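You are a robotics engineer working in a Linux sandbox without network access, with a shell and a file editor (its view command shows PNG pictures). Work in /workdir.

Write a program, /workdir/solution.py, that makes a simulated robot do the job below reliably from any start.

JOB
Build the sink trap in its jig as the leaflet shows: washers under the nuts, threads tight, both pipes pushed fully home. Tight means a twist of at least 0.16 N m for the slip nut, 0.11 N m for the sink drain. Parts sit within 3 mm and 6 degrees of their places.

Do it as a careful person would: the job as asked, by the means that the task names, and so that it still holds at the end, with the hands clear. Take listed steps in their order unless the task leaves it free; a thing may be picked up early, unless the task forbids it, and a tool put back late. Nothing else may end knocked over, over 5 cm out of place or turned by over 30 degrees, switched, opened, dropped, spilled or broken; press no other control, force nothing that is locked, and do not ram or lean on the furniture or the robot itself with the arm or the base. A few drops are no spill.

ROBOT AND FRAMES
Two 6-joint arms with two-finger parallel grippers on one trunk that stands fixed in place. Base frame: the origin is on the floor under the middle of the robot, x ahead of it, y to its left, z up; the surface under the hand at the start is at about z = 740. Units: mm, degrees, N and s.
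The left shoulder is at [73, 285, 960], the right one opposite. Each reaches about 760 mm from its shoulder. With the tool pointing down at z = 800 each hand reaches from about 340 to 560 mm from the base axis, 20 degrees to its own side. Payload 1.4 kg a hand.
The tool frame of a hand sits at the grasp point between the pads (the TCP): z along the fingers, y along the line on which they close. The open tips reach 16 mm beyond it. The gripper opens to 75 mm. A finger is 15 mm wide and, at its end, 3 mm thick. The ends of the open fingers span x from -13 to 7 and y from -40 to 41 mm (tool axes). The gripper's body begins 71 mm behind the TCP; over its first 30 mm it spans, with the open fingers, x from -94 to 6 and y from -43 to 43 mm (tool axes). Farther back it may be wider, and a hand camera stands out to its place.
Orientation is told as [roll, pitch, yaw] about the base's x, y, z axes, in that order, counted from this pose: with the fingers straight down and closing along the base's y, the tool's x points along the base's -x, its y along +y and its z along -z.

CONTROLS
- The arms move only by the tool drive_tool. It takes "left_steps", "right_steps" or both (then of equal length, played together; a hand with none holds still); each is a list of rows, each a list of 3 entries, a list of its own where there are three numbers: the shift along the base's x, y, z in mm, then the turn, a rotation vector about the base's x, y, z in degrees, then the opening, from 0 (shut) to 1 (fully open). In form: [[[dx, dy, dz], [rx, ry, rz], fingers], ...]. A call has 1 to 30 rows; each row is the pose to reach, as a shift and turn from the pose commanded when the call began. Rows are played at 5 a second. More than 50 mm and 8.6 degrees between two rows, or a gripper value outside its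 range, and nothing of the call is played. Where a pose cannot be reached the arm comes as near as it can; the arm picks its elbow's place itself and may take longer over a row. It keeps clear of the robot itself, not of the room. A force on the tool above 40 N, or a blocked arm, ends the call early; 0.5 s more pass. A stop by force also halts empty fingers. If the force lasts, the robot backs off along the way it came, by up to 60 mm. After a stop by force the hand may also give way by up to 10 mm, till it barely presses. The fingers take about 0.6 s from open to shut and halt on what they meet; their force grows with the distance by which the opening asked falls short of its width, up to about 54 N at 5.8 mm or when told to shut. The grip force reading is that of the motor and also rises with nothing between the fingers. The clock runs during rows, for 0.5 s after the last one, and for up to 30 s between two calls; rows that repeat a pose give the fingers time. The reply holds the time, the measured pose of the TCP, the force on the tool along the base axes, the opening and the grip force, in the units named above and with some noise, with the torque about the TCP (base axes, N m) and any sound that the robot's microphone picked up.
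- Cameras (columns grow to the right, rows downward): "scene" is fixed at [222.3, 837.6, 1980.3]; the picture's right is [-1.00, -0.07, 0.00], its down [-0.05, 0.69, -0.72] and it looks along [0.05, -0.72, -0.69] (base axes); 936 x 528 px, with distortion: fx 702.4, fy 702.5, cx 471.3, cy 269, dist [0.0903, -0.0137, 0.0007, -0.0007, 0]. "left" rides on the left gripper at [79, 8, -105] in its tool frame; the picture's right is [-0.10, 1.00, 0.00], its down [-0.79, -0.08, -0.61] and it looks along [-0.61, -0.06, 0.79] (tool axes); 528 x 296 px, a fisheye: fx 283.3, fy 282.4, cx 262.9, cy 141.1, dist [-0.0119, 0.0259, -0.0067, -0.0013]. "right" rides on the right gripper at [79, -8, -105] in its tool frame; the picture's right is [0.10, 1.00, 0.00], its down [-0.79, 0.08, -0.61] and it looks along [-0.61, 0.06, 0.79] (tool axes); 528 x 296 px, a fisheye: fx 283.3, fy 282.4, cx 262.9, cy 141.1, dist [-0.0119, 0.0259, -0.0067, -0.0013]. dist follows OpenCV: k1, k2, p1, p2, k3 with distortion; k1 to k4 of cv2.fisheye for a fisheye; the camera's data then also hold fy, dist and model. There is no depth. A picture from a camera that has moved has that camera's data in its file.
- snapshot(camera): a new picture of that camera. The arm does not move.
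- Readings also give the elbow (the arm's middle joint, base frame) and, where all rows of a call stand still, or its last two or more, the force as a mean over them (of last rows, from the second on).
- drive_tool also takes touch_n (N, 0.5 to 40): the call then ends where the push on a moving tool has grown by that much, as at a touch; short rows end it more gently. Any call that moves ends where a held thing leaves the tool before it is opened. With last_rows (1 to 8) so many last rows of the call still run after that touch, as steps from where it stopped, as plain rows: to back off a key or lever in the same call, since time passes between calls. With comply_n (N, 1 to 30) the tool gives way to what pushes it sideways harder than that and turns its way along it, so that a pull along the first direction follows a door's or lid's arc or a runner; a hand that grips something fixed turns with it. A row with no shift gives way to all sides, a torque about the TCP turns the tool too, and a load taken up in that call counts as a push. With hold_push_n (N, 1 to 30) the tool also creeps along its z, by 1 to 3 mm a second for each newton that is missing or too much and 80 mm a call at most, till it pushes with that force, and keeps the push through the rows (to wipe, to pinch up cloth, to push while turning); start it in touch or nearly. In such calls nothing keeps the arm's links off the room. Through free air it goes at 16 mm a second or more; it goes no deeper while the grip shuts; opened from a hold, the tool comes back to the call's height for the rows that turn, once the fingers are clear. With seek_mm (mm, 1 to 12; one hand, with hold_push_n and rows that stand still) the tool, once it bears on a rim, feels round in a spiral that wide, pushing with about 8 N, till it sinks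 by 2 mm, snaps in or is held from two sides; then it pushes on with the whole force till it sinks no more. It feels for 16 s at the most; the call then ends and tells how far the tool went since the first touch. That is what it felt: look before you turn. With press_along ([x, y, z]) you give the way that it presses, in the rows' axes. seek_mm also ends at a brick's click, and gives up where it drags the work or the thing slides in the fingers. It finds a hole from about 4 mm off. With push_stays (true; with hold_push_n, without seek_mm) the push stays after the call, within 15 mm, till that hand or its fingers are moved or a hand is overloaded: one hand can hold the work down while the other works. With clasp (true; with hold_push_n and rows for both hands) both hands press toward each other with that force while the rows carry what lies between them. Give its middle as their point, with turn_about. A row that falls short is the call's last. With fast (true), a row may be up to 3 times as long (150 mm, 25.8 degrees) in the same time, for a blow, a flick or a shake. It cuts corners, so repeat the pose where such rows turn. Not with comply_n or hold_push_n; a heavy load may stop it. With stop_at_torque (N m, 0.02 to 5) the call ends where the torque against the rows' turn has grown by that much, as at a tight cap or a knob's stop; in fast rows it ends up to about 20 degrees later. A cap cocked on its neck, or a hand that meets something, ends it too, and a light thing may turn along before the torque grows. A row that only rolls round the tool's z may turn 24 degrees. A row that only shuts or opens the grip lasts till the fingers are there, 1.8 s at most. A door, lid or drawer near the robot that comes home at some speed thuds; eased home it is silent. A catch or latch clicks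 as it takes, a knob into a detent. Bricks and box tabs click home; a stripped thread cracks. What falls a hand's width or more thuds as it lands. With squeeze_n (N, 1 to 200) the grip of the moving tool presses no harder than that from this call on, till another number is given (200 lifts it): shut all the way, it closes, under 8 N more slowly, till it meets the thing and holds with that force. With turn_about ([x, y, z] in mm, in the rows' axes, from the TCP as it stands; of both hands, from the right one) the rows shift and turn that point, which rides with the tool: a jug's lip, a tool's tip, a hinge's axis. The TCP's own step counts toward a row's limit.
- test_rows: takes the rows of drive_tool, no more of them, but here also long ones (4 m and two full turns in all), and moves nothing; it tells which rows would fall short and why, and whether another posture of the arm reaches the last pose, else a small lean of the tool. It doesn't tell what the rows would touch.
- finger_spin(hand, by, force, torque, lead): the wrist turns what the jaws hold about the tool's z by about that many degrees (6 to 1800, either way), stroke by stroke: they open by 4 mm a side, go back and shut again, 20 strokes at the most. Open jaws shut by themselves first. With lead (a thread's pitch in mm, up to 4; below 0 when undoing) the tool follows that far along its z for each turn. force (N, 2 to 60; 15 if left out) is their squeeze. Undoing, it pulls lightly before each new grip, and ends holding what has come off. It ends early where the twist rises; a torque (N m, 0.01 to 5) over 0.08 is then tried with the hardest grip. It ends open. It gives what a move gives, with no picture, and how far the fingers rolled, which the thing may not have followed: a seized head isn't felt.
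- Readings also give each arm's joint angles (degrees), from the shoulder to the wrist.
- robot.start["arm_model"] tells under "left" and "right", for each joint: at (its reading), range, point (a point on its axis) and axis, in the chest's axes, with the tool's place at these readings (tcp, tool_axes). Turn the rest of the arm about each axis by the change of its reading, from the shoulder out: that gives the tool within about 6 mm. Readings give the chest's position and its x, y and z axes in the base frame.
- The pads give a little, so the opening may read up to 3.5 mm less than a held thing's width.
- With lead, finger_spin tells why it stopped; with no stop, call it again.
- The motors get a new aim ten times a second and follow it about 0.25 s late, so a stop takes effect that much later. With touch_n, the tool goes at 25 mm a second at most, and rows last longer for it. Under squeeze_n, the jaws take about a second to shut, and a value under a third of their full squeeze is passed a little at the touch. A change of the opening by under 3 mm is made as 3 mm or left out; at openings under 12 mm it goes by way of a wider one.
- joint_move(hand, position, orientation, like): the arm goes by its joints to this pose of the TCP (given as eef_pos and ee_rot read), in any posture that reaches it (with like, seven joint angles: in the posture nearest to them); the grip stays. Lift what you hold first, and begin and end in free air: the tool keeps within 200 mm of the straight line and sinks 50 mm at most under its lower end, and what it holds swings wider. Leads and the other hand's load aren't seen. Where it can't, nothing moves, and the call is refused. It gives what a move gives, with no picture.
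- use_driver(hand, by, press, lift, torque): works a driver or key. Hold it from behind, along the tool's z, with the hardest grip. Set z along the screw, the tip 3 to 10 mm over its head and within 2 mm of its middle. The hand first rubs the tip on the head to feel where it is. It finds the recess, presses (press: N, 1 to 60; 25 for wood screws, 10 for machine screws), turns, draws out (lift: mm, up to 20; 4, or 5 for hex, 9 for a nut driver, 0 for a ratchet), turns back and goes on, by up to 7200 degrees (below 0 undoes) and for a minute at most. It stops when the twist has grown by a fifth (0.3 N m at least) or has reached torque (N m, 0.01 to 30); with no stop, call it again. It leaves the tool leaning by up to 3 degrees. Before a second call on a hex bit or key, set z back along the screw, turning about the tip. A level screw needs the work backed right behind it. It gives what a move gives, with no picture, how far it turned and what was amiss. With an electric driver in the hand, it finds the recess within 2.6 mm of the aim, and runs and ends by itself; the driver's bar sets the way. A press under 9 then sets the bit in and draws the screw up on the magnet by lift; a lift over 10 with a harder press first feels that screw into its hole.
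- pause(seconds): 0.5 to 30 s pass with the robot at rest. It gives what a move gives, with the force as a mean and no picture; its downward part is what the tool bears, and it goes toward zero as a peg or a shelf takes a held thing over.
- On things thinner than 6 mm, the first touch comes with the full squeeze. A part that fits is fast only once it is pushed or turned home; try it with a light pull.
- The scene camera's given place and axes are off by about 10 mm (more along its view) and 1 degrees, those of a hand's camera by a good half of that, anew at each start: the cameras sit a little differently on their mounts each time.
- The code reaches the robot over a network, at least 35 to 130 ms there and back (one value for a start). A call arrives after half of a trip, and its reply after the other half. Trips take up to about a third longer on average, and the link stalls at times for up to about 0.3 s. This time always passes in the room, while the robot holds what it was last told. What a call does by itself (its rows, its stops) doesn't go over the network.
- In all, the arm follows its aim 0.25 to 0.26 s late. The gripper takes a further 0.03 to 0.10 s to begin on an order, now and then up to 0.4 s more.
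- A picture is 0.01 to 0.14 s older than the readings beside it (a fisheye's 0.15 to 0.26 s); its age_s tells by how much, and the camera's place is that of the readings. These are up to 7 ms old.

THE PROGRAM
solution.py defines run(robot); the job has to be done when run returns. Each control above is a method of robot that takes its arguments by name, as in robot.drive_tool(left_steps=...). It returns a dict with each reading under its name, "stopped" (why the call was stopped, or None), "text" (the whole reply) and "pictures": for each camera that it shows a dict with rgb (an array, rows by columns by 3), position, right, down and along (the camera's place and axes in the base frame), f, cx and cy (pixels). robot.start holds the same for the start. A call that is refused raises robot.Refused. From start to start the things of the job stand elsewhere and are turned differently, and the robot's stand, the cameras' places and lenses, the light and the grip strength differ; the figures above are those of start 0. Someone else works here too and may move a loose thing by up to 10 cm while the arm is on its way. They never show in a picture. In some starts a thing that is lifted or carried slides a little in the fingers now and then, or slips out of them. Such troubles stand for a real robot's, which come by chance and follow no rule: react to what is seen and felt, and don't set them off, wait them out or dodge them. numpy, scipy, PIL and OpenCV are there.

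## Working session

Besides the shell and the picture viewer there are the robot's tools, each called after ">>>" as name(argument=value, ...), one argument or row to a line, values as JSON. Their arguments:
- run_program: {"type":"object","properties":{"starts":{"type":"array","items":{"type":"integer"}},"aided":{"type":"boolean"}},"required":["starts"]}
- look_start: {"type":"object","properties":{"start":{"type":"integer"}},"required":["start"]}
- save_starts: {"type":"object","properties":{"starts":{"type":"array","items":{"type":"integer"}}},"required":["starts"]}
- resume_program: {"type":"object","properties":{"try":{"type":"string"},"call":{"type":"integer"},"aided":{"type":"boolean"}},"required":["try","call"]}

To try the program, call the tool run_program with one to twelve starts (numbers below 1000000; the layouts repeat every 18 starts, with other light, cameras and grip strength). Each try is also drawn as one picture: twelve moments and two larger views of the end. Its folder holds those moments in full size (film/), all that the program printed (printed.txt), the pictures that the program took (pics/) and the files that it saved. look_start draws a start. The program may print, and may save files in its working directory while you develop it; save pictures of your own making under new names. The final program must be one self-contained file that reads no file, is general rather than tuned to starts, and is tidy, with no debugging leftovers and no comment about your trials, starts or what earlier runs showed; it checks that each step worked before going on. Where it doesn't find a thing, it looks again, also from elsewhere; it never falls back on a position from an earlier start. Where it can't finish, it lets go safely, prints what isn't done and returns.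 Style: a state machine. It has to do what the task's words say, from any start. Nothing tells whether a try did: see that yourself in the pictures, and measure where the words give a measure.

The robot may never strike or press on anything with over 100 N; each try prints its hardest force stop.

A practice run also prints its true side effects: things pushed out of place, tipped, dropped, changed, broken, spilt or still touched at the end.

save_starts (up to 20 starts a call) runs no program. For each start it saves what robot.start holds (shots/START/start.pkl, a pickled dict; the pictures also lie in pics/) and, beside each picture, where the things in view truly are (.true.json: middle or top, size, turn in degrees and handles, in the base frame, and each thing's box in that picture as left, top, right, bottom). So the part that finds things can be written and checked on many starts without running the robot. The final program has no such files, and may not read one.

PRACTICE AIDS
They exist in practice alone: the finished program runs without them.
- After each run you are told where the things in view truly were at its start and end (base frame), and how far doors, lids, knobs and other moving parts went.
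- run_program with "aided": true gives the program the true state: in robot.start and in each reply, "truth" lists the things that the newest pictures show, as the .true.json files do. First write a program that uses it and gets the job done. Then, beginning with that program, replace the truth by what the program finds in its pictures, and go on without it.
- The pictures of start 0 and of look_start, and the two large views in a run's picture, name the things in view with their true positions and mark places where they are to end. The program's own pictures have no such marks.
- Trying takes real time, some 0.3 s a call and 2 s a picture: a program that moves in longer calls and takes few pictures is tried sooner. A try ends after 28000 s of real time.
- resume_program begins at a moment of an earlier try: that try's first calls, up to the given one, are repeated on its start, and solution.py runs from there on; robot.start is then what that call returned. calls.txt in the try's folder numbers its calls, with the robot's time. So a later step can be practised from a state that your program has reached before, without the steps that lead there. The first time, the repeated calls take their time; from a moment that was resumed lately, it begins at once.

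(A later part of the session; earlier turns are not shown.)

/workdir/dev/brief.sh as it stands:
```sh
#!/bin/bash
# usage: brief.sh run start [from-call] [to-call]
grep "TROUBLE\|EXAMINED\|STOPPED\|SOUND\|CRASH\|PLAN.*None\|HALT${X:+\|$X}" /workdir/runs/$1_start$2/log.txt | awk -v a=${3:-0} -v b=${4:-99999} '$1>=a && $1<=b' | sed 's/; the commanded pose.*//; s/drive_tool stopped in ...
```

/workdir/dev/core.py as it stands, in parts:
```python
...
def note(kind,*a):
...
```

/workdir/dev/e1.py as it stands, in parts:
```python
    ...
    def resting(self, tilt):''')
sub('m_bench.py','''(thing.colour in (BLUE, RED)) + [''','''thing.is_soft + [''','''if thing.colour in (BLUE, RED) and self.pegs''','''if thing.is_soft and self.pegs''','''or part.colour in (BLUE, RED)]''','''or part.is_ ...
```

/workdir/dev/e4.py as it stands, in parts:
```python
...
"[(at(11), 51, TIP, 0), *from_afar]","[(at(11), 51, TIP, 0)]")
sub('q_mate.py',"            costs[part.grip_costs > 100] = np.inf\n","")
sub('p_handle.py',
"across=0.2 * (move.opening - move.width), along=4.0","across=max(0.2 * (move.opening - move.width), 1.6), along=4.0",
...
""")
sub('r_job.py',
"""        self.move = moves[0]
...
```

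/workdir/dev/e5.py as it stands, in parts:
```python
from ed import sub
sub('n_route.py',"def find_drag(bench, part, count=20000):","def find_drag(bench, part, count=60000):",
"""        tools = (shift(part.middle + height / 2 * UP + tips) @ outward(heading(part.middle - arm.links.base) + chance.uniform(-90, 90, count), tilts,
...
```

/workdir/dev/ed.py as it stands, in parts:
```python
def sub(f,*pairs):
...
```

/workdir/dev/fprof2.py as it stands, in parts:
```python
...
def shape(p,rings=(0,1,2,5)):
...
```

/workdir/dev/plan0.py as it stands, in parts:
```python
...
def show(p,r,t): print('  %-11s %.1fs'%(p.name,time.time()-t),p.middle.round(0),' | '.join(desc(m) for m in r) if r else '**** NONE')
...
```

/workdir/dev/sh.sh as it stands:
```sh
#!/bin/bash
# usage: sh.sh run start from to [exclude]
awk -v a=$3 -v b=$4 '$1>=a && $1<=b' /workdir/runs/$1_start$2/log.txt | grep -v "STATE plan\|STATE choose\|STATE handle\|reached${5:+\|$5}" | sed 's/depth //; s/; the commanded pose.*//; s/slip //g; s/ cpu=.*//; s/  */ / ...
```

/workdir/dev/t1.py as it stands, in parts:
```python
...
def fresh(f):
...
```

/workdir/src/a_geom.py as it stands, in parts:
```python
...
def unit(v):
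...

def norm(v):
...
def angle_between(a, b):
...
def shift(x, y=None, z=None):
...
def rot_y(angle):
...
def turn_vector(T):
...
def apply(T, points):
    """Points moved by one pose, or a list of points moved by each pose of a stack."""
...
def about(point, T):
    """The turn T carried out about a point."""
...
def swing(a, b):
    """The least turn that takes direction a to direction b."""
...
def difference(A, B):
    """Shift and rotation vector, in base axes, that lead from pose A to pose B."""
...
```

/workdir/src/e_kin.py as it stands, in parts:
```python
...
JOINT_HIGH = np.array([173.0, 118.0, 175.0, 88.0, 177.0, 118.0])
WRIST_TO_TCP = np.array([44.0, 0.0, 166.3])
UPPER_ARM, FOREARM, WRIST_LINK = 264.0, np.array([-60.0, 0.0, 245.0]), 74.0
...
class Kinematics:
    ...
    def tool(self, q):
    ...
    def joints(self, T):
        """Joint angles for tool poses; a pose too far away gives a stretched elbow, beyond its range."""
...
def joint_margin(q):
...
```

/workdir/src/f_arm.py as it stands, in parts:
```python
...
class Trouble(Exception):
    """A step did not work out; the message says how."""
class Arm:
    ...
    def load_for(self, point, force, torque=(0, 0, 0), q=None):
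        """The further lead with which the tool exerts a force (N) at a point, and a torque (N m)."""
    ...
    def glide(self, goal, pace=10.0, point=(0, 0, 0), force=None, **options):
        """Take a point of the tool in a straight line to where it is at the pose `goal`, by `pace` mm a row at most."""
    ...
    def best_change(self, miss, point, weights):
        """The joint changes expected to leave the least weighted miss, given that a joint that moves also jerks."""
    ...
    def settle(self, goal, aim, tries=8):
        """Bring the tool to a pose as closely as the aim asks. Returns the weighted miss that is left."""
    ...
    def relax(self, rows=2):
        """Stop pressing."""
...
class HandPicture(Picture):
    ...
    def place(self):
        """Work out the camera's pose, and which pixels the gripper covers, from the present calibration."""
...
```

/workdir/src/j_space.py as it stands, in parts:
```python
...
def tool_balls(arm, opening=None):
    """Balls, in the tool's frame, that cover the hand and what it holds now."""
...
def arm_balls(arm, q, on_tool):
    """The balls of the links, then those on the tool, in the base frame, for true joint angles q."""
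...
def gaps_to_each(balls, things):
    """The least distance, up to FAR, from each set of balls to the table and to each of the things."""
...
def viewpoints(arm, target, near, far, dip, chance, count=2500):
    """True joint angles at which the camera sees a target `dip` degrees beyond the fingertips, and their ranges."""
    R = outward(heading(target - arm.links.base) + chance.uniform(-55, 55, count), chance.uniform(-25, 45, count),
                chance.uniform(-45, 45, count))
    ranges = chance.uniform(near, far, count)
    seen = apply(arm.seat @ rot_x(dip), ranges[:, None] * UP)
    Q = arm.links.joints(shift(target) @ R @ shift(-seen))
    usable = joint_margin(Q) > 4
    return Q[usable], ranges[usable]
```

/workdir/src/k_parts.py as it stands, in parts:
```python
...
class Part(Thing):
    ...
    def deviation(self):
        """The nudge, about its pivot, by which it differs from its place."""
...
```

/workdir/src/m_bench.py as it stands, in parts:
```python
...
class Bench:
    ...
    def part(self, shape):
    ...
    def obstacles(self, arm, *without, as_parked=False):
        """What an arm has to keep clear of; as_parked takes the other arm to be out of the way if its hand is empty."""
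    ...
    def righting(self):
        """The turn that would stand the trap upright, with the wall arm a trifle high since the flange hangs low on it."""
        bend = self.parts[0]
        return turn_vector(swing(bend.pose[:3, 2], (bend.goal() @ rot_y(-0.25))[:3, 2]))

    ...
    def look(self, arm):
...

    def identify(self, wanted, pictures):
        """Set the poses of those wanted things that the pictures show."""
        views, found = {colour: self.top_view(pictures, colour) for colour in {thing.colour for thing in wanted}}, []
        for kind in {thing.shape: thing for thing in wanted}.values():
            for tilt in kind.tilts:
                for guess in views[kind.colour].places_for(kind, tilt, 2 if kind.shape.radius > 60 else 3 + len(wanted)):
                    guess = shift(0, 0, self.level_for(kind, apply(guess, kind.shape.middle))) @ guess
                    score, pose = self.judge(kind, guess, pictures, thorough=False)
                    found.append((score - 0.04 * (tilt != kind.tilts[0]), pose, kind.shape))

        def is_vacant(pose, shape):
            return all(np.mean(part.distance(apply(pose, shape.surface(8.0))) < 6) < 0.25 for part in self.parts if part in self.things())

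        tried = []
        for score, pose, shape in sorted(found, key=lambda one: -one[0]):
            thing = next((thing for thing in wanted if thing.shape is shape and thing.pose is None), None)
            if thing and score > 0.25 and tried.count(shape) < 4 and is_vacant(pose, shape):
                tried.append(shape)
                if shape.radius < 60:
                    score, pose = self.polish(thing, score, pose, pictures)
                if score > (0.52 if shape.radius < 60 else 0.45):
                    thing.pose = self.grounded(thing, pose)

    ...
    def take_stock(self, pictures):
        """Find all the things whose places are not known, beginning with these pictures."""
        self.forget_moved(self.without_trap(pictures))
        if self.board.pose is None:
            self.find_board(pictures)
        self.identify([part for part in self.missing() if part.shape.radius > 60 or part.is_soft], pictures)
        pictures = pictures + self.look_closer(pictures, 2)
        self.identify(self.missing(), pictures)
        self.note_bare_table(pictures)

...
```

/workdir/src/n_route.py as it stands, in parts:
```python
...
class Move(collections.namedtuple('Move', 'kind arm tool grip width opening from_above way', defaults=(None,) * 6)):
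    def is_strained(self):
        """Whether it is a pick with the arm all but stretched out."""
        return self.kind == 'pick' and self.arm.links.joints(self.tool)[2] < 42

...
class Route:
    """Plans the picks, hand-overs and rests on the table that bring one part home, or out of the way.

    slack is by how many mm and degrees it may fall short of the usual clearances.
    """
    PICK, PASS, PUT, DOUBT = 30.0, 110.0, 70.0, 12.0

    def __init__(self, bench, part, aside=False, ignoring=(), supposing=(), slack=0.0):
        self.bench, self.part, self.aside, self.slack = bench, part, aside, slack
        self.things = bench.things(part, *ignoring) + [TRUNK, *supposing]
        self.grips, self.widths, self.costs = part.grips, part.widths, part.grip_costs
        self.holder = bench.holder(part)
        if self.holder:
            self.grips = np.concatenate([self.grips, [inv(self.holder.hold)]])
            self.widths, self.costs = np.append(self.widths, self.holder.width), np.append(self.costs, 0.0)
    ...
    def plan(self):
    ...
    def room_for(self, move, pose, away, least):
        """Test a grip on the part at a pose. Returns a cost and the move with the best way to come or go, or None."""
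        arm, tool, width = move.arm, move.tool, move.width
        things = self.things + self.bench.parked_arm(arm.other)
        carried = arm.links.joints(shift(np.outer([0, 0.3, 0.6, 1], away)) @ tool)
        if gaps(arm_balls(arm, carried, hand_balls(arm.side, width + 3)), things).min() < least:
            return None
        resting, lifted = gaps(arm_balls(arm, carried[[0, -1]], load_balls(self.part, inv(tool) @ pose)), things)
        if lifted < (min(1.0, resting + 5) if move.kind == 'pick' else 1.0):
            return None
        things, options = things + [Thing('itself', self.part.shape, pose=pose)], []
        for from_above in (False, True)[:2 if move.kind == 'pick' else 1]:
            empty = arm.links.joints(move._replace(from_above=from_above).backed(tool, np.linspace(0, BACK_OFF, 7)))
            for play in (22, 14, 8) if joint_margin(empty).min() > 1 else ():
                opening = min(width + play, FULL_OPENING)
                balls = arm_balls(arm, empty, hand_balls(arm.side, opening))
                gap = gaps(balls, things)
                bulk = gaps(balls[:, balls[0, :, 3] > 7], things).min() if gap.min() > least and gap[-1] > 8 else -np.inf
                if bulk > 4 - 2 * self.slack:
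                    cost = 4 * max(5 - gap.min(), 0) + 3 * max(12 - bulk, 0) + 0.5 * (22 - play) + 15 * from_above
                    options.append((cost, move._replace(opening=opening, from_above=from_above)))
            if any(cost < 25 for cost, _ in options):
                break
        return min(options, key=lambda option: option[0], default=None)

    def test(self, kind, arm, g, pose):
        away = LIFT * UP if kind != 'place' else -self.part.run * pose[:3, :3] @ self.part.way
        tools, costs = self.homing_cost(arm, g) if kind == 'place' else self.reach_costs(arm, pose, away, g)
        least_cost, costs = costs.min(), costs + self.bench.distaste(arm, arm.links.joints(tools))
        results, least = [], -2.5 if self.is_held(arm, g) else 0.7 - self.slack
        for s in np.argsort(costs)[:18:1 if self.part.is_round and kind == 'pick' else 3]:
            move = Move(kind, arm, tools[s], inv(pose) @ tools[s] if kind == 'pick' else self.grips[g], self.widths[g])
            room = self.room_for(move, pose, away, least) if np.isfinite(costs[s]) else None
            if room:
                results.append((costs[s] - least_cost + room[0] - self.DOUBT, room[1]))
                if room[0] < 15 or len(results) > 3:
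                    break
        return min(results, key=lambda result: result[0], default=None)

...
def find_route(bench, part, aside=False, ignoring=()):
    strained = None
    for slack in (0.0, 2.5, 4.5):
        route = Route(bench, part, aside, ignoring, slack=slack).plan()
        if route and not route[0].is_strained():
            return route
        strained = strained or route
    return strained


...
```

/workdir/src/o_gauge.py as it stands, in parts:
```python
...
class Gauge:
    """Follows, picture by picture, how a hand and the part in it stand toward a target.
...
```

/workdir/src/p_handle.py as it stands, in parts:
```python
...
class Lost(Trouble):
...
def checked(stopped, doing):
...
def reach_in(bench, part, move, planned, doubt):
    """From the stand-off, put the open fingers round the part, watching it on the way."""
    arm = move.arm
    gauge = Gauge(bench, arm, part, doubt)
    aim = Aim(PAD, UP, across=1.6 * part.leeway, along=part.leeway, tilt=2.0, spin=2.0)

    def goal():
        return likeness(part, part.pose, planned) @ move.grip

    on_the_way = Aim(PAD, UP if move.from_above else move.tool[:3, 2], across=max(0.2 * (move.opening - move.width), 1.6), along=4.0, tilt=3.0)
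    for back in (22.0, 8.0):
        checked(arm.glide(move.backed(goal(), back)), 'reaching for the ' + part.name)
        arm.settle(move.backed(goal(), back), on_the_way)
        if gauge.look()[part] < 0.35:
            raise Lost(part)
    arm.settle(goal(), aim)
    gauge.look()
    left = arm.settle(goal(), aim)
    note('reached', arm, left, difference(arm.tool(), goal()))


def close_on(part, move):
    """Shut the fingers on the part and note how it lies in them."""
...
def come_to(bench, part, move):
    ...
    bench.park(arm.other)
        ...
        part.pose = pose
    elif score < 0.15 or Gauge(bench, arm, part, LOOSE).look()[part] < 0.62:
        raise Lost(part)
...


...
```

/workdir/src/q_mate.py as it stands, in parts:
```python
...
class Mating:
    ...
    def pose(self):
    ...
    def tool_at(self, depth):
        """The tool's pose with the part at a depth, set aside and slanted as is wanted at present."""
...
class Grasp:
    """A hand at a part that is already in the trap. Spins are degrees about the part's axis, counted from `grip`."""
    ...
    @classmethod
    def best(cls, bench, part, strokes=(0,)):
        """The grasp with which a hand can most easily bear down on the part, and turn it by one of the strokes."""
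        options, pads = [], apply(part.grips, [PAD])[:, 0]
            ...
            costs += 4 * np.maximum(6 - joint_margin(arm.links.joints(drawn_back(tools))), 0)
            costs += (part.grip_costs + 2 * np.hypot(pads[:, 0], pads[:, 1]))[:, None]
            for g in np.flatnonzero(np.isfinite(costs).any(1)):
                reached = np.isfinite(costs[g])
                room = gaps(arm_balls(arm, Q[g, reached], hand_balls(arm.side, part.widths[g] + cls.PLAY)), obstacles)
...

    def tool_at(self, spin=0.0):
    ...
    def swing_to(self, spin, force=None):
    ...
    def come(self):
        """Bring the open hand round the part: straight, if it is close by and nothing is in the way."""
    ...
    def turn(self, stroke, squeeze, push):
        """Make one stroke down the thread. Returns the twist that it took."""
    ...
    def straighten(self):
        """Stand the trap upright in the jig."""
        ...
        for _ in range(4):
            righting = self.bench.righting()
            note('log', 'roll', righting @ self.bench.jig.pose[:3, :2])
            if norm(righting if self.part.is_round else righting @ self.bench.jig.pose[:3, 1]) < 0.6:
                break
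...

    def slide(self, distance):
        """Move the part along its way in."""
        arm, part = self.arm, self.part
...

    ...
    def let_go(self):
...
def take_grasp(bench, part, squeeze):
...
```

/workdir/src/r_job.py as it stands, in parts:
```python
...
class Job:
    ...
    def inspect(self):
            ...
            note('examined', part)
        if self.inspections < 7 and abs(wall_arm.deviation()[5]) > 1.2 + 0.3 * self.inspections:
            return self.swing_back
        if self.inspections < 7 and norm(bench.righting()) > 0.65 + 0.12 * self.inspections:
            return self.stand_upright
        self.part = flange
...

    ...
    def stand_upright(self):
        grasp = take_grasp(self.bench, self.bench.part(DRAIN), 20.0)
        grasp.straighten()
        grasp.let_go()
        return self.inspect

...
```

View /workdir/dev/v.png

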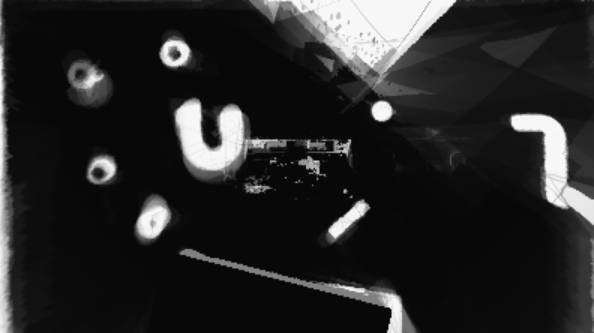

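```bash
cd /workdir/dev; cat ed.py; python - <<'E'
from ed import sub
sub('m_bench.py',
'''    def identify(self, wanted, pictures):
        """Set the poses of those wanted things that the pictures show."""''',
'''    def identify(self, wanted, pictures, least=0.45):
        """Set the poses of those wanted things that the pictures show; large ones have to score `least`."""''',
"if score > (0.52 if shape.radius < 60 else 0.45):","if score > (0.52 if shape.radius < 60 else least):",
"if part.shape.radius > 60 or part.is_soft], pictures)","if part.shape.radius > 60 or part.is_soft], pictures, 0.62)")
sub('p_handle.py',
"    elif score < 0.15 or Gauge(","    elif score < 0.15 or part.colour != CHROME or Gauge(",
'''    left = arm.settle(goal(), aim)
    note('reached', arm, left, difference(arm.tool(), goal()))
''','''    left = arm.settle(goal(), aim)
    note('reached', arm, left, difference(arm.tool(), goal()))
    if left > 4:
        raise Trouble('the fingers did not get round the ' + part.name)
''')
sub('n_route.py',
"if lifted < (min(1.0, resting + 5) if move.kind == 'pick' else 1.0):","if lifted < (min(1.0, resting + 5) - self.slack if move.kind == 'pick' else 1.0):",
'''    slack is by how many mm and degrees it may fall short of the usual clearances.
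''','''    slack is by how many mm and degrees it may fall short of the usual clearances; at its utmost, picks may be strained.
''',
"PICK, PASS, PUT, DOUBT = 30.0, 110.0, 70.0, 12.0","PICK, PASS, PUT, DOUBT = 30.0, 110.0, 70.0, 12.0\n    SLACKS = (0.0, 2.5, 4.4, 4.5)",
'''            room = self.room_for(move, pose, away, least) if np.isfinite(costs[s]) else None
''','''            allowed = np.isfinite(costs[s]) and (self.slack == self.SLACKS[-1] or not move.is_strained())
            room = self.room_for(move, pose, away, least) if allowed else None
''',
'''    strained = None
    for slack in (0.0, 2.5, 4.5):
        route = Route(bench, part, aside, ignoring, slack=slack).plan()
        if route and not route[0].is_strained():
            return route
        strained = strained or route
    return strained
''','''    routes = (Route(bench, part, aside, ignoring, slack=slack).plan() for slack in Route.SLACKS)
    return next(filter(None, routes), None)
''')
E
cat > t65.py <<'E'
from t1 import *
for f in ('067_start65/ck_212_plan','067_start64/ck_1626_plan','067_start64/ck_1650_plan','067_start64/ck_1779_plan'):
    job,b=fresh('/workdir/runs/%s.pkl'%f); t=time.time()
    if '212' in f: job.part,job.aside=b.part(TAILPIECE),True
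    r=find_route(b,job.part,job.aside); print(f,job.part.name,job.part.middle,r and ' | '.join(map(desc,r)),'%.0fs'%(time.time()-t))
E
python t65.py
```

```text
def sub(f,*pairs):
    p='/workdir/src/'+f if '/' not in f else f; s=open(p).read()
    for a,b in zip(pairs[::2],pairs[1::2]):
        assert s.count(a)==1,(f,s.count(a),a[:70])
        s=s.replace(a,b)
    open(p,'w').write(s)
067_start65/ck_212_plan tailpiece [ 496. -153.  766.] pick r z71 t37 j3=122 o8 | put r z72 t30 j3=89 o22 3s
067_start64/ck_1626_plan sink drain [694. -15. 760.] pick r z45 t60 j3=56 o17 | place r z45 t60 j3=115 o17 0s
067_start64/ck_1650_plan sink drain [697. -14. 757.] pick r z45 t58 j3=50 o17 | place r z45 t60 j3=115 o17 0s
067_start64/ck_1779_plan sink drain [731.   4. 760.] None 1s
```

```bash
cd /workdir/dev; python - <<'E'
from ed import sub
sub('q_mate.py',
'''    def best(cls, bench, part, strokes=(0,)):
        """The grasp with which a hand can most easily bear down on the part, and turn it by one of the strokes."""''',
'''    def best(cls, bench, part, strokes=(0,), closing=(0, 0, 0)):
        """The grasp with which a hand can most easily bear down on the part, and turn it by one of the strokes.

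        If a direction is given, the fingers are to close along that.
        """''',
'''            costs += (part.grip_costs + 2 * np.hypot(pads[:, 0], pads[:, 1]))[:, None]
''','''            costs += (part.grip_costs + 2 * np.hypot(pads[:, 0], pads[:, 1]))[:, None]
            costs += 300 * np.linalg.norm(np.cross(tools[..., :3, 1], closing), axis=-1)
''',
'''    def slide(self, distance):
        """Move the part along its way in."""''',
'''    def shove(self, lean):
        """Tip the trap with one open finger, toward a direction by as many degrees as that is long.

        The wrist would give way first, so the push is raised whenever a tap gets the hand hardly any farther.
        """
        arm, way, centre = self.arm, unit(lean), apply(self.bend.pose, self.bend.pivot)
        self.swing_to(0.0)
        self.gauge.look()
        tipping = about(centre, turn(np.cross(UP, lean)))
        goal = shift((arm.opening - self.width) / 2 * way) @ tipping @ self.tool_at()
        aim, force, before = Aim(PAD, way, across=2.5, along=0.6, tilt=3.0), 0.0, np.inf
        while force < 3.0:
            miss, point = aim.miss(arm.tool(), goal)
            left = miss[:3] @ way
            note('log', 'shove', left, force, miss.round(1))
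            if left < 0.5:
                break
            force, before = force + 0.25 * (before - left < 0.3 * min(left, 4.0)), min(before, left)
            miss[:3] -= max(left - 4.0, 0) * way
            checked(arm.tap(arm.best_change(miss, point, aim.weights), arm.load_for(point, force * way), free=False), 'righting the trap')
        arm.relax()
        self.bend.pose = tipping @ self.bend.pose
        checked(arm.glide(shift(-5 * way) @ arm.tool()), 'leaving the ' + self.part.name)

    def slide(self, distance):
        """Move the part along its way in."""''',
'''            righting = self.bench.righting()
            note('log', 'roll', righting @ self.bench.jig.pose[:3, :2])
''','''            righting = np.cross(UP, self.bench.jig.pose[:3, :2] @ self.bench.righting())
            note('log', 'roll', righting @ self.bench.jig.pose[:3, :2])
''')
sub('m_bench.py',
'''        """The turn that would stand the trap upright, with the wall arm a trifle high since the flange hangs low on it."""
        bend = self.parts[0]
        return turn_vector(swing(bend.pose[:3, 2], (bend.goal() @ rot_y(-0.25))[:3, 2]))''',
'''        """By how many degrees the trap has to be tipped, along and across the jig, to stand upright.

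        The wall arm is then a trifle high, since the flange hangs low on it.
        """
        bend = self.parts[0]
        return np.degrees((bend.goal() @ rot_y(-0.25) - bend.pose)[:3, 2] @ self.jig.pose[:3, :2])''')
sub('r_job.py',
'''        if self.inspections < 7 and abs(wall_arm.deviation()[5]) > 1.2 + 0.3 * self.inspections:
            return self.swing_back
        if self.inspections < 7 and norm(bench.righting()) > 0.65 + 0.12 * self.inspections:
''','''        if self.inspections < 10 and abs(wall_arm.deviation()[5]) > 1.2 + 0.3 * self.inspections:
            return self.swing_back
        if self.inspections < 10 and np.abs(bench.righting()).max() > 0.42 + 0.06 * self.inspections:
''',
'''        grasp = take_grasp(self.bench, self.bench.part(DRAIN), 20.0)
        grasp.straighten()
        grasp.let_go()
''','''        """Tip the trap along or across the jig, whichever way it leans more."""
        bench, righting = self.bench, self.bench.righting()
        k = np.argmax(np.abs(righting))
        note('log', 'lean', righting)
        grasp = Grasp.best(bench, bench.part(DRAIN), closing=bench.jig.pose[:3, k])
        grasp.come()
        grasp.shove(righting[k] * bench.jig.pose[:3, k])
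        grasp.let_go()
''')
E
cat > t_sh.py <<'E'
from t1 import *
np.set_printoptions(precision=2)
for s in (57,58,59,60,61,62,67,72,73,74):
    f=sorted(glob.glob('/workdir/runs/067_start%d/ck_*_stand_upright.pkl'%s))[0]
    job,b=fresh(f); out=[]
    for k in (0,1):
        g=Grasp.best(b,b.part(DRAIN),closing=b.jig.pose[:3,k]); T=g.tool_at(); a=angle_between(T[:3,1],b.jig.pose[:3,k])
        out.append('%s z%d t%d off%d m%d'%(g.arm.name[0],apply(g.grip,PAD)[2],angle_between(T[:3,2],-UP),min(a,180-a),joint_margin(g.arm.links.joints(T))))
    print(s,b.righting(),b.parts[0].deviation()[3:5],out)
E
python t_sh.py; cat t_mock.py | head -60
```

```text
57 [3.23 1.5 ] [ 1.51 -3.48] ['l z38 t38 off3 m50', 'l z38 t63 off2 m26']
58 [1.25 1.37] [ 1.37 -1.5 ] ['l z38 t38 off2 m51', 'l z38 t54 off1 m19']
59 [0.86 1.85] [ 1.85 -1.1 ] ['l z38 t46 off1 m52', 'l z38 t76 off1 m13']
60 [3.78 1.2 ] [ 1.2  -4.03] ['l z38 t38 off4 m46', 'l z38 t56 off1 m35']
61 [3.38 1.61] [ 1.61 -3.63] ['l z38 t31 off4 m43', 'l z38 t41 off1 m18']
62 [-3.08  1.55] [1.55 2.83] ['r z38 t53 off2 m62', 'l z38 t87 off1 m17']
67 [3.37 1.75] [ 1.77 -3.62] ['r z38 t38 off3 m45', 'r z38 t48 off1 m28']
72 [-3.3  -0.97] [-0.98  3.05] ['r z38 t13 off4 m26', 'r z38 t17 off3 m17']
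73 [1.11 1.68] [ 1.68 -1.36] ['r z38 t53 off2 m50', 'r z38 t50 off1 m35']
74 [3.98 1.24] [ 1.25 -4.23] ['l z38 t30 off4 m41', 'l z38 t42 off1 m18']
"""dry run against an ideal robot without pictures, to catch slips of the pen"""
from plan0 import *
import inspect as ins, core
class Ideal:
    class Refused(Exception): pass
    def __init__(s):
        s.start=Mock.start; s.t=0; s.strokes=0
    def attach(s,job): s.job=job; s.q={a.name:a.q.copy() for a in job.bench.arms}; s.w={'left':75,'right':75}; s.k={a.name:a.links for a in job.bench.arms}; s.true={n:q.copy() for n,q in s.q.items()}
    def reply(s):
        r=dict(stopped=None,time=s.t); names=[f.function for f in ins.stack(0)]
        for n,q in s.true.items():
            T=s.k[n].tool(q); r[n+'_eef_pos']=T[:3,3]; r[n+'_ee_rot']=Rotation.from_matrix((T@TOOL_DOWN)[:3,:3]).as_euler('xyz',degrees=True)
            r[n+'_joint angles']=np.insert(q,2,0); r[n+'_gripper_width']=s.w[n]; r[n+'_contact_force']=[0,0,0]; r[n+'_grip_force']=0
            r[n+'_torque']=[0,0,.4*('turn' in names and s.strokes>2)]
        if 'push' in names: r['heard']='snap'
        if 'turn' in names and 'grip' in names: s.strokes+=.5
        if 'let_go' in names: s.strokes=0
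        return r
    def joint_move(s,hand,position,orientation,like): s.q[hand]=np.delete(like,2); s.true[hand]=s.q[hand].copy(); return s.reply()
    def drive_tool(s,squeeze_n=None,**k):
        (key,rows),=k.items(); n=key[:-6]; assert len(rows)<=30; T0=s.k[n].tool(s.q[n]); prev=np.zeros(6); arm=next(a for a in s.job.bench.arms if a.name==n)
        fr={f.function:f.frame for f in ins.stack(0)}
        for d,r,f in rows:
            x=np.array(d+r); assert norm(x[:3]-prev[:3])<50 and norm(difference(displaced(T0,prev),displaced(T0,x))[3:])<8.6; prev=x
            s.q[n]=s.k[n].joints(displaced(T0,x)); s.t+=.2; c=s.q[n]-arm.balance(s.q[n]); b=arm.band(c)
            if 'push' not in fr and 'shake' not in fr: s.true[n]=np.clip(s.true[n],c-b,c+b)
        if 'shake' in fr: s.true[n]=arm.readings_for(arm.links.joints(fr['shake'].f_locals['goals'][-1]))
        if f>0: s.w[n]=75*f
        elif 'close_on' in fr: s.w[n]=fr['close_on'].f_locals['move'].width-1
        elif 'take_hold' in fr: s.w[n]=fr['take_hold'].f_locals['self'].width-1
        s.t+=.5
        return s.reply()
def look(g,touched=False):
    g.support={t:.9 for t in g.watched()}; g.in_view={t:100 for t in g.support}; p=g.target
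    if isinstance(p,Part) and p.fitted and 'let_go' in [f.function for f in ins.stack(0)]+['let_go']*(p.how!=SCREWED_ON and p.how!=PUSHED_IN): p.local=likeness(p,p.place,p.local)
    return g.support
Gauge.look=look; Bench.look=lambda s,a:None; Bench.judge=lambda s,t,g,*a,**k:(.9,g); Job.look_for_thread=lambda s:(setattr(s,'thread_known',True),s.plan)[1]
core.watch_flange=lambda b,f:(setattr(f,"local",f.place),True)[1]
NOTES['spotted']=lambda *a:None; NOTES['state']=lambda j,s:log('STATE',s.__name__,j.part.name if j.part else '')
for s in sys.argv[1:]:
    job=load(s); robot=Ideal(); robot.attach(job); R[0]=Proxy(robot); open('log.txt','w')
    for a in job.bench.arms: a.robot=R[0]
    t=time.time(); job.run(job.foresee); print(s,'sim %.0f cpu %.0f'%(robot.t,time.time()-t),R[0].n); os.system('grep TROUBLE log.txt')
```

```bash
cd /workdir/dev; cat >> t_mock.py <<'E'
    bend=job.bench.parts[0]
    for lean in ((1.5,-3,0),(1.5,.2,0)):
        bend.local=bend.place@about(bend.pivot,turn(np.array(lean,float))); r=job.bench.righting(); job.stand_upright(); print(r,'->',job.bench.righting())
    os.system('grep shove log.txt | tail -12')
E
timeout 560 python t_mock.py 15 2>&1 | tail -22
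```

```text
549 shove 13.89 0.0 [  0.5 -13.9   1.8   2.7  -0.   -0. ]
550 shove 10.37 0.0 [ -1.1 -10.4   1.3   3.7   0.    0.6]
551 shove 5.94 0.0 [-0.2 -5.9  1.1  4.6 -0.2  1.4]
552 shove 1.95 0.0 [-0.2 -1.9  0.5  5.6 -0.4  2.2]
553 shove 0.32 0.0 [ 0.3 -0.3  0.5  6.  -0.5  2.5]
564 shove 10.4 0.0 [10.4 -0.6 -1.4  0.1  1.6  0. ]
565 shove 7.14 0.0 [ 7.1 -0.9  1.2 -0.6  2.3 -0.6]
566 shove 2.93 0.0 [ 2.9 -0.9  0.1 -0.6  3.5 -0.9]
567 shove 0.27 0.0 [ 0.3 -0.9 -0.1 -0.7  4.2 -1.2]
The trap is built.
15 sim 1026 cpu 38 544
[2.75 1.5 ] -> [0.  1.5]
[-0.45  1.5 ] -> [-0.45  0.  ]
```

```bash
cd /workdir/dev; sed -i 's/aim, force, before = Aim(PAD, way, across=2.5, along=0.6, tilt=3.0), 0.0, np.inf/aim, force, before = Aim(PAD, way, across=2.0, along=0.6), 0.0, np.inf/' ../src/q_mate.py; for s in 57 58 59 60 61 62 72 73 74; do echo "== $s"; W=100 bash brief.sh 067 $s | grep -v "EX \|snap\|STOPPED"; done; W=140 bash sh.sh 067 64 775 800 "#gauge" | head -20;  W=140 bash sh.sh 067 64 935 1010 "#gauge\|still\|STOCK" | head
```

```text
== 57
656 !! the tailpiece sticks on its way in
819 !! the wall arm does not go home
947 !! the wall flange sticks on its way in
1262 !! the strainer is not where it should be
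== 58
464 !! the nut is not where it should be
== 59
427 !! the nut is not where it should be
814 !! the right arm was stopped on its way
== 60
133 !! the hand was stopped while lifting the trap bend
== 61
872 !! the tailpiece is not where it should be
== 62
== 72
153 !! the fingers did not close on the wall arm
155 PLAN wall arm None
667 PLAN wall arm None
667 !! the wall arm is not where it should be
== 73
330 !! the washer did not sit right
1005 SOUND heard thud
1005 !! the right arm was stopped on its way
1392 !! the strainer is not to be seen between the fingers
== 74
776 stroke -50.0 -0.69 twist 0.26 w 50.7
783 stroke -20.0 0.15 twist 0.3 w 51.3
790 stroke -20.0 0.35 twist 0.59 w 51.0
792 TROUBLE the right arm cannot reach that far
792 STATE recover nut t=1452
794 STATE examine nut t=1455
794 EXAMINED nut 0.0 0.0 0.0 bend [ 3.9 -0.1 1.2 -1. -3.1 -0.8] nut 510 -181 878 y119 t4
794 PLAN nut pick r z15 t44 j3=57 o22 | place r z15 t43 j3=110 o22
798 spotted nut 0.9 [ 1.1 0.5 -0.4 1. -0.5 -0. ]
940 closed 30.9 32 58.0
942 PLAN tailpiece put r z30 t1 j3=88 o22 | pick r z55 t37 j3=85 o22 | place r z55 t49 j3=86 o22
945 STOPPED drive_tool stopped in row 15 (right hand): the held thing left the tool
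945 SOUND heard thud
945 TROUBLE the right arm was stopped on its way
945 STATE recover tailpiece t=1744
946 STATE search tailpiece t=1745
1005 STOPPED drive_tool stopped in row 29 (right hand): the arm was blocked
1005 TROUBLE the right arm was stopped on its way
1005 STATE recover tailpiece t=1876
```

```bash
cd /workdir/dev; awk '$1>=810 && $1<=816' ../runs/067_start59/log.txt | grep -v gauge | cut -c1-220 | head -6; W=200 bash sh.sh 067 73 1360 1401 "#gauge" | grep "released\|EXAM\|watched\|TROUB\|grasp" | cut -c1-120; cat > t64.py <<'E'
from t1 import *
np.set_printoptions(precision=1)
job,b=fresh('/workdir/runs/067_start64/ck_1005_recover.pkl'); a=b.arms[1]; th=b.obstacles(a)
each=gaps_to_each(arm_balls(a,a.joints(),tool_balls(a)),th)
print(a.q,'tool',a.tool()[:3,3],a.tool()[:3,2],'F',a.force,a.torque,[(n,round(float(g))) for n,g in zip(['table']+[t.name for t in th],each) if g<40])
E
python t64.py; awk '$1>=998 && $1<=1008' ../runs/067_start64/calls.txt; grep STOCK ../runs/067_start64/log.txt | sed 's/ .*tailp/ tailp/' | cut -c1-50
```

```text
810 STATE plan tailpiece t=1376 cpu=95
810 PLAN tailpiece put r z72 t30 j3=106 o22 | pick l z55 t37 j3=98 o22 | place l z55 t50 j3=92 o22
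810 STATE handle tailpiece t=1376 cpu=97
814 STOPPED drive_tool stopped in row 11 (right hand): the held thing left the tool; the commanded pose is now the measured one
814 TROUBLE the right arm was stopped on its way
814 STATE recover tailpiece t=1390 cpu=97
1375 released 0.42 [-0.2 1.5 2.9 -5.8 -0.2 -0. ] strainer 505 19 969 y46 t2
1377 #watched 1 [ 0.2 1.5 3.8 -5.7 1.9 0. ]
1379 #watched 1 [ 0.5 1.6 3.9 -6.6 1. 0. ]
1381 #watched 1 [-0.1 2.1 4. -6.1 2.4 -0. ]
1384 #watched 1 [ 0.1 1.5 3.1 -6.3 3. -0. ]
1384 EXAMINED strainer -3.8 1.5 6.0 bend [ 0.9 0.8 0.2 1.3 -0.9 -0.2] strainer 505 19 969 y46 t2
1384 grasp 332.82 left 49.62 12.6 0
1392 TROUBLE the strainer is not to be seen between the fingers
1396 #watched 0 [ 0.3 1.8 4.2 -4.6 2.4 0. ]
1398 #watched 1 [ 0.3 0.2 -0.1 -0.1 1.3 -0. ]
1401 #watched 2 [ 0.4 0.4 -0.5 -0.9 1.4 0. ]
1401 EXAMINED strainer 0.5 0.6 1.7 bend [ 1.4 1.7 0.3 2.4 -1.7 -0.3] strainer 505 19 969 y46 t2
[  8.3  70.8  27.9  53.2  66.3 -75.9] tool [ 693.3 -164.6  858.2] [ 0.4  0.5 -0.8] F [4.5 0.5 1.4] [-0.  0. -0.] [('trunk', 38)]
998 1855.4 s drive_tool
999 1855.5 s snapshot
1000 1857.7 s drive_tool
1001 1857.8 s snapshot
1002 1862.7 s drive_tool
1003 1862.8 s snapshot
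1004 1868.9 s drive_tool
1005 1875.8 s drive_tool
1006 1876.8 s drive_tool
1007 1877.7 s joint_move
1008 1879.4 s drive_tool
204 tailp:699,-510,755/89 arm:505,-679,755/90 flan
441 tailp:358,-567,756/90 arm:505,-679,755/90 flan
1105 tailp:524,48,755/90 arm:505,-679,755/90 flang
1424 STOCK board:552,-470,747/0 flang:615,53,748/0
1779 STOCK board:552,-470,747/0 drain:731,4,759/0 
1852 STOCK board:552,-470,747/0 drain:731,4,759/0 
1924 STOCK board:552,-470,747/0 drain:732,3,759/0 
```

```bash
cd /workdir/dev; python - <<'E'
from ed import sub
sub('j_space.py',"    usable = joint_margin(Q) > 4\n","    usable = (joint_margin(Q) > 4) & (Q[:, 2] > STRETCHED)\n")
sub('n_route.py',"self.arm.links.joints(self.tool)[2] < 42","self.arm.links.joints(self.tool)[2] < STRETCHED")
sub('e_kin.py',"WRIST_TO_TCP = ","STRETCHED = 41.0  # the elbow's angle below which the arm follows its commands poorly\nWRIST_TO_TCP = ")
E
sed -i 's/>3600/>4600/' ../solution.py; cat ../solution.py; timeout 560 python t_mock.py 9 2>&1 | tail -3 ; cp -r ../src ../bak/src_068
```

```text
import sys; sys.path.insert(0,'/workdir/dev')
from ck import *
def run(robot): drive(robot,until=lambda j,s:R[0].last.get('time',0)>4600)
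9 sim 1063 cpu 43 565
[2.75 1.5 ] -> [0.  1.5]
[-0.45  1.5 ] -> [-0.45  0.  ]
```

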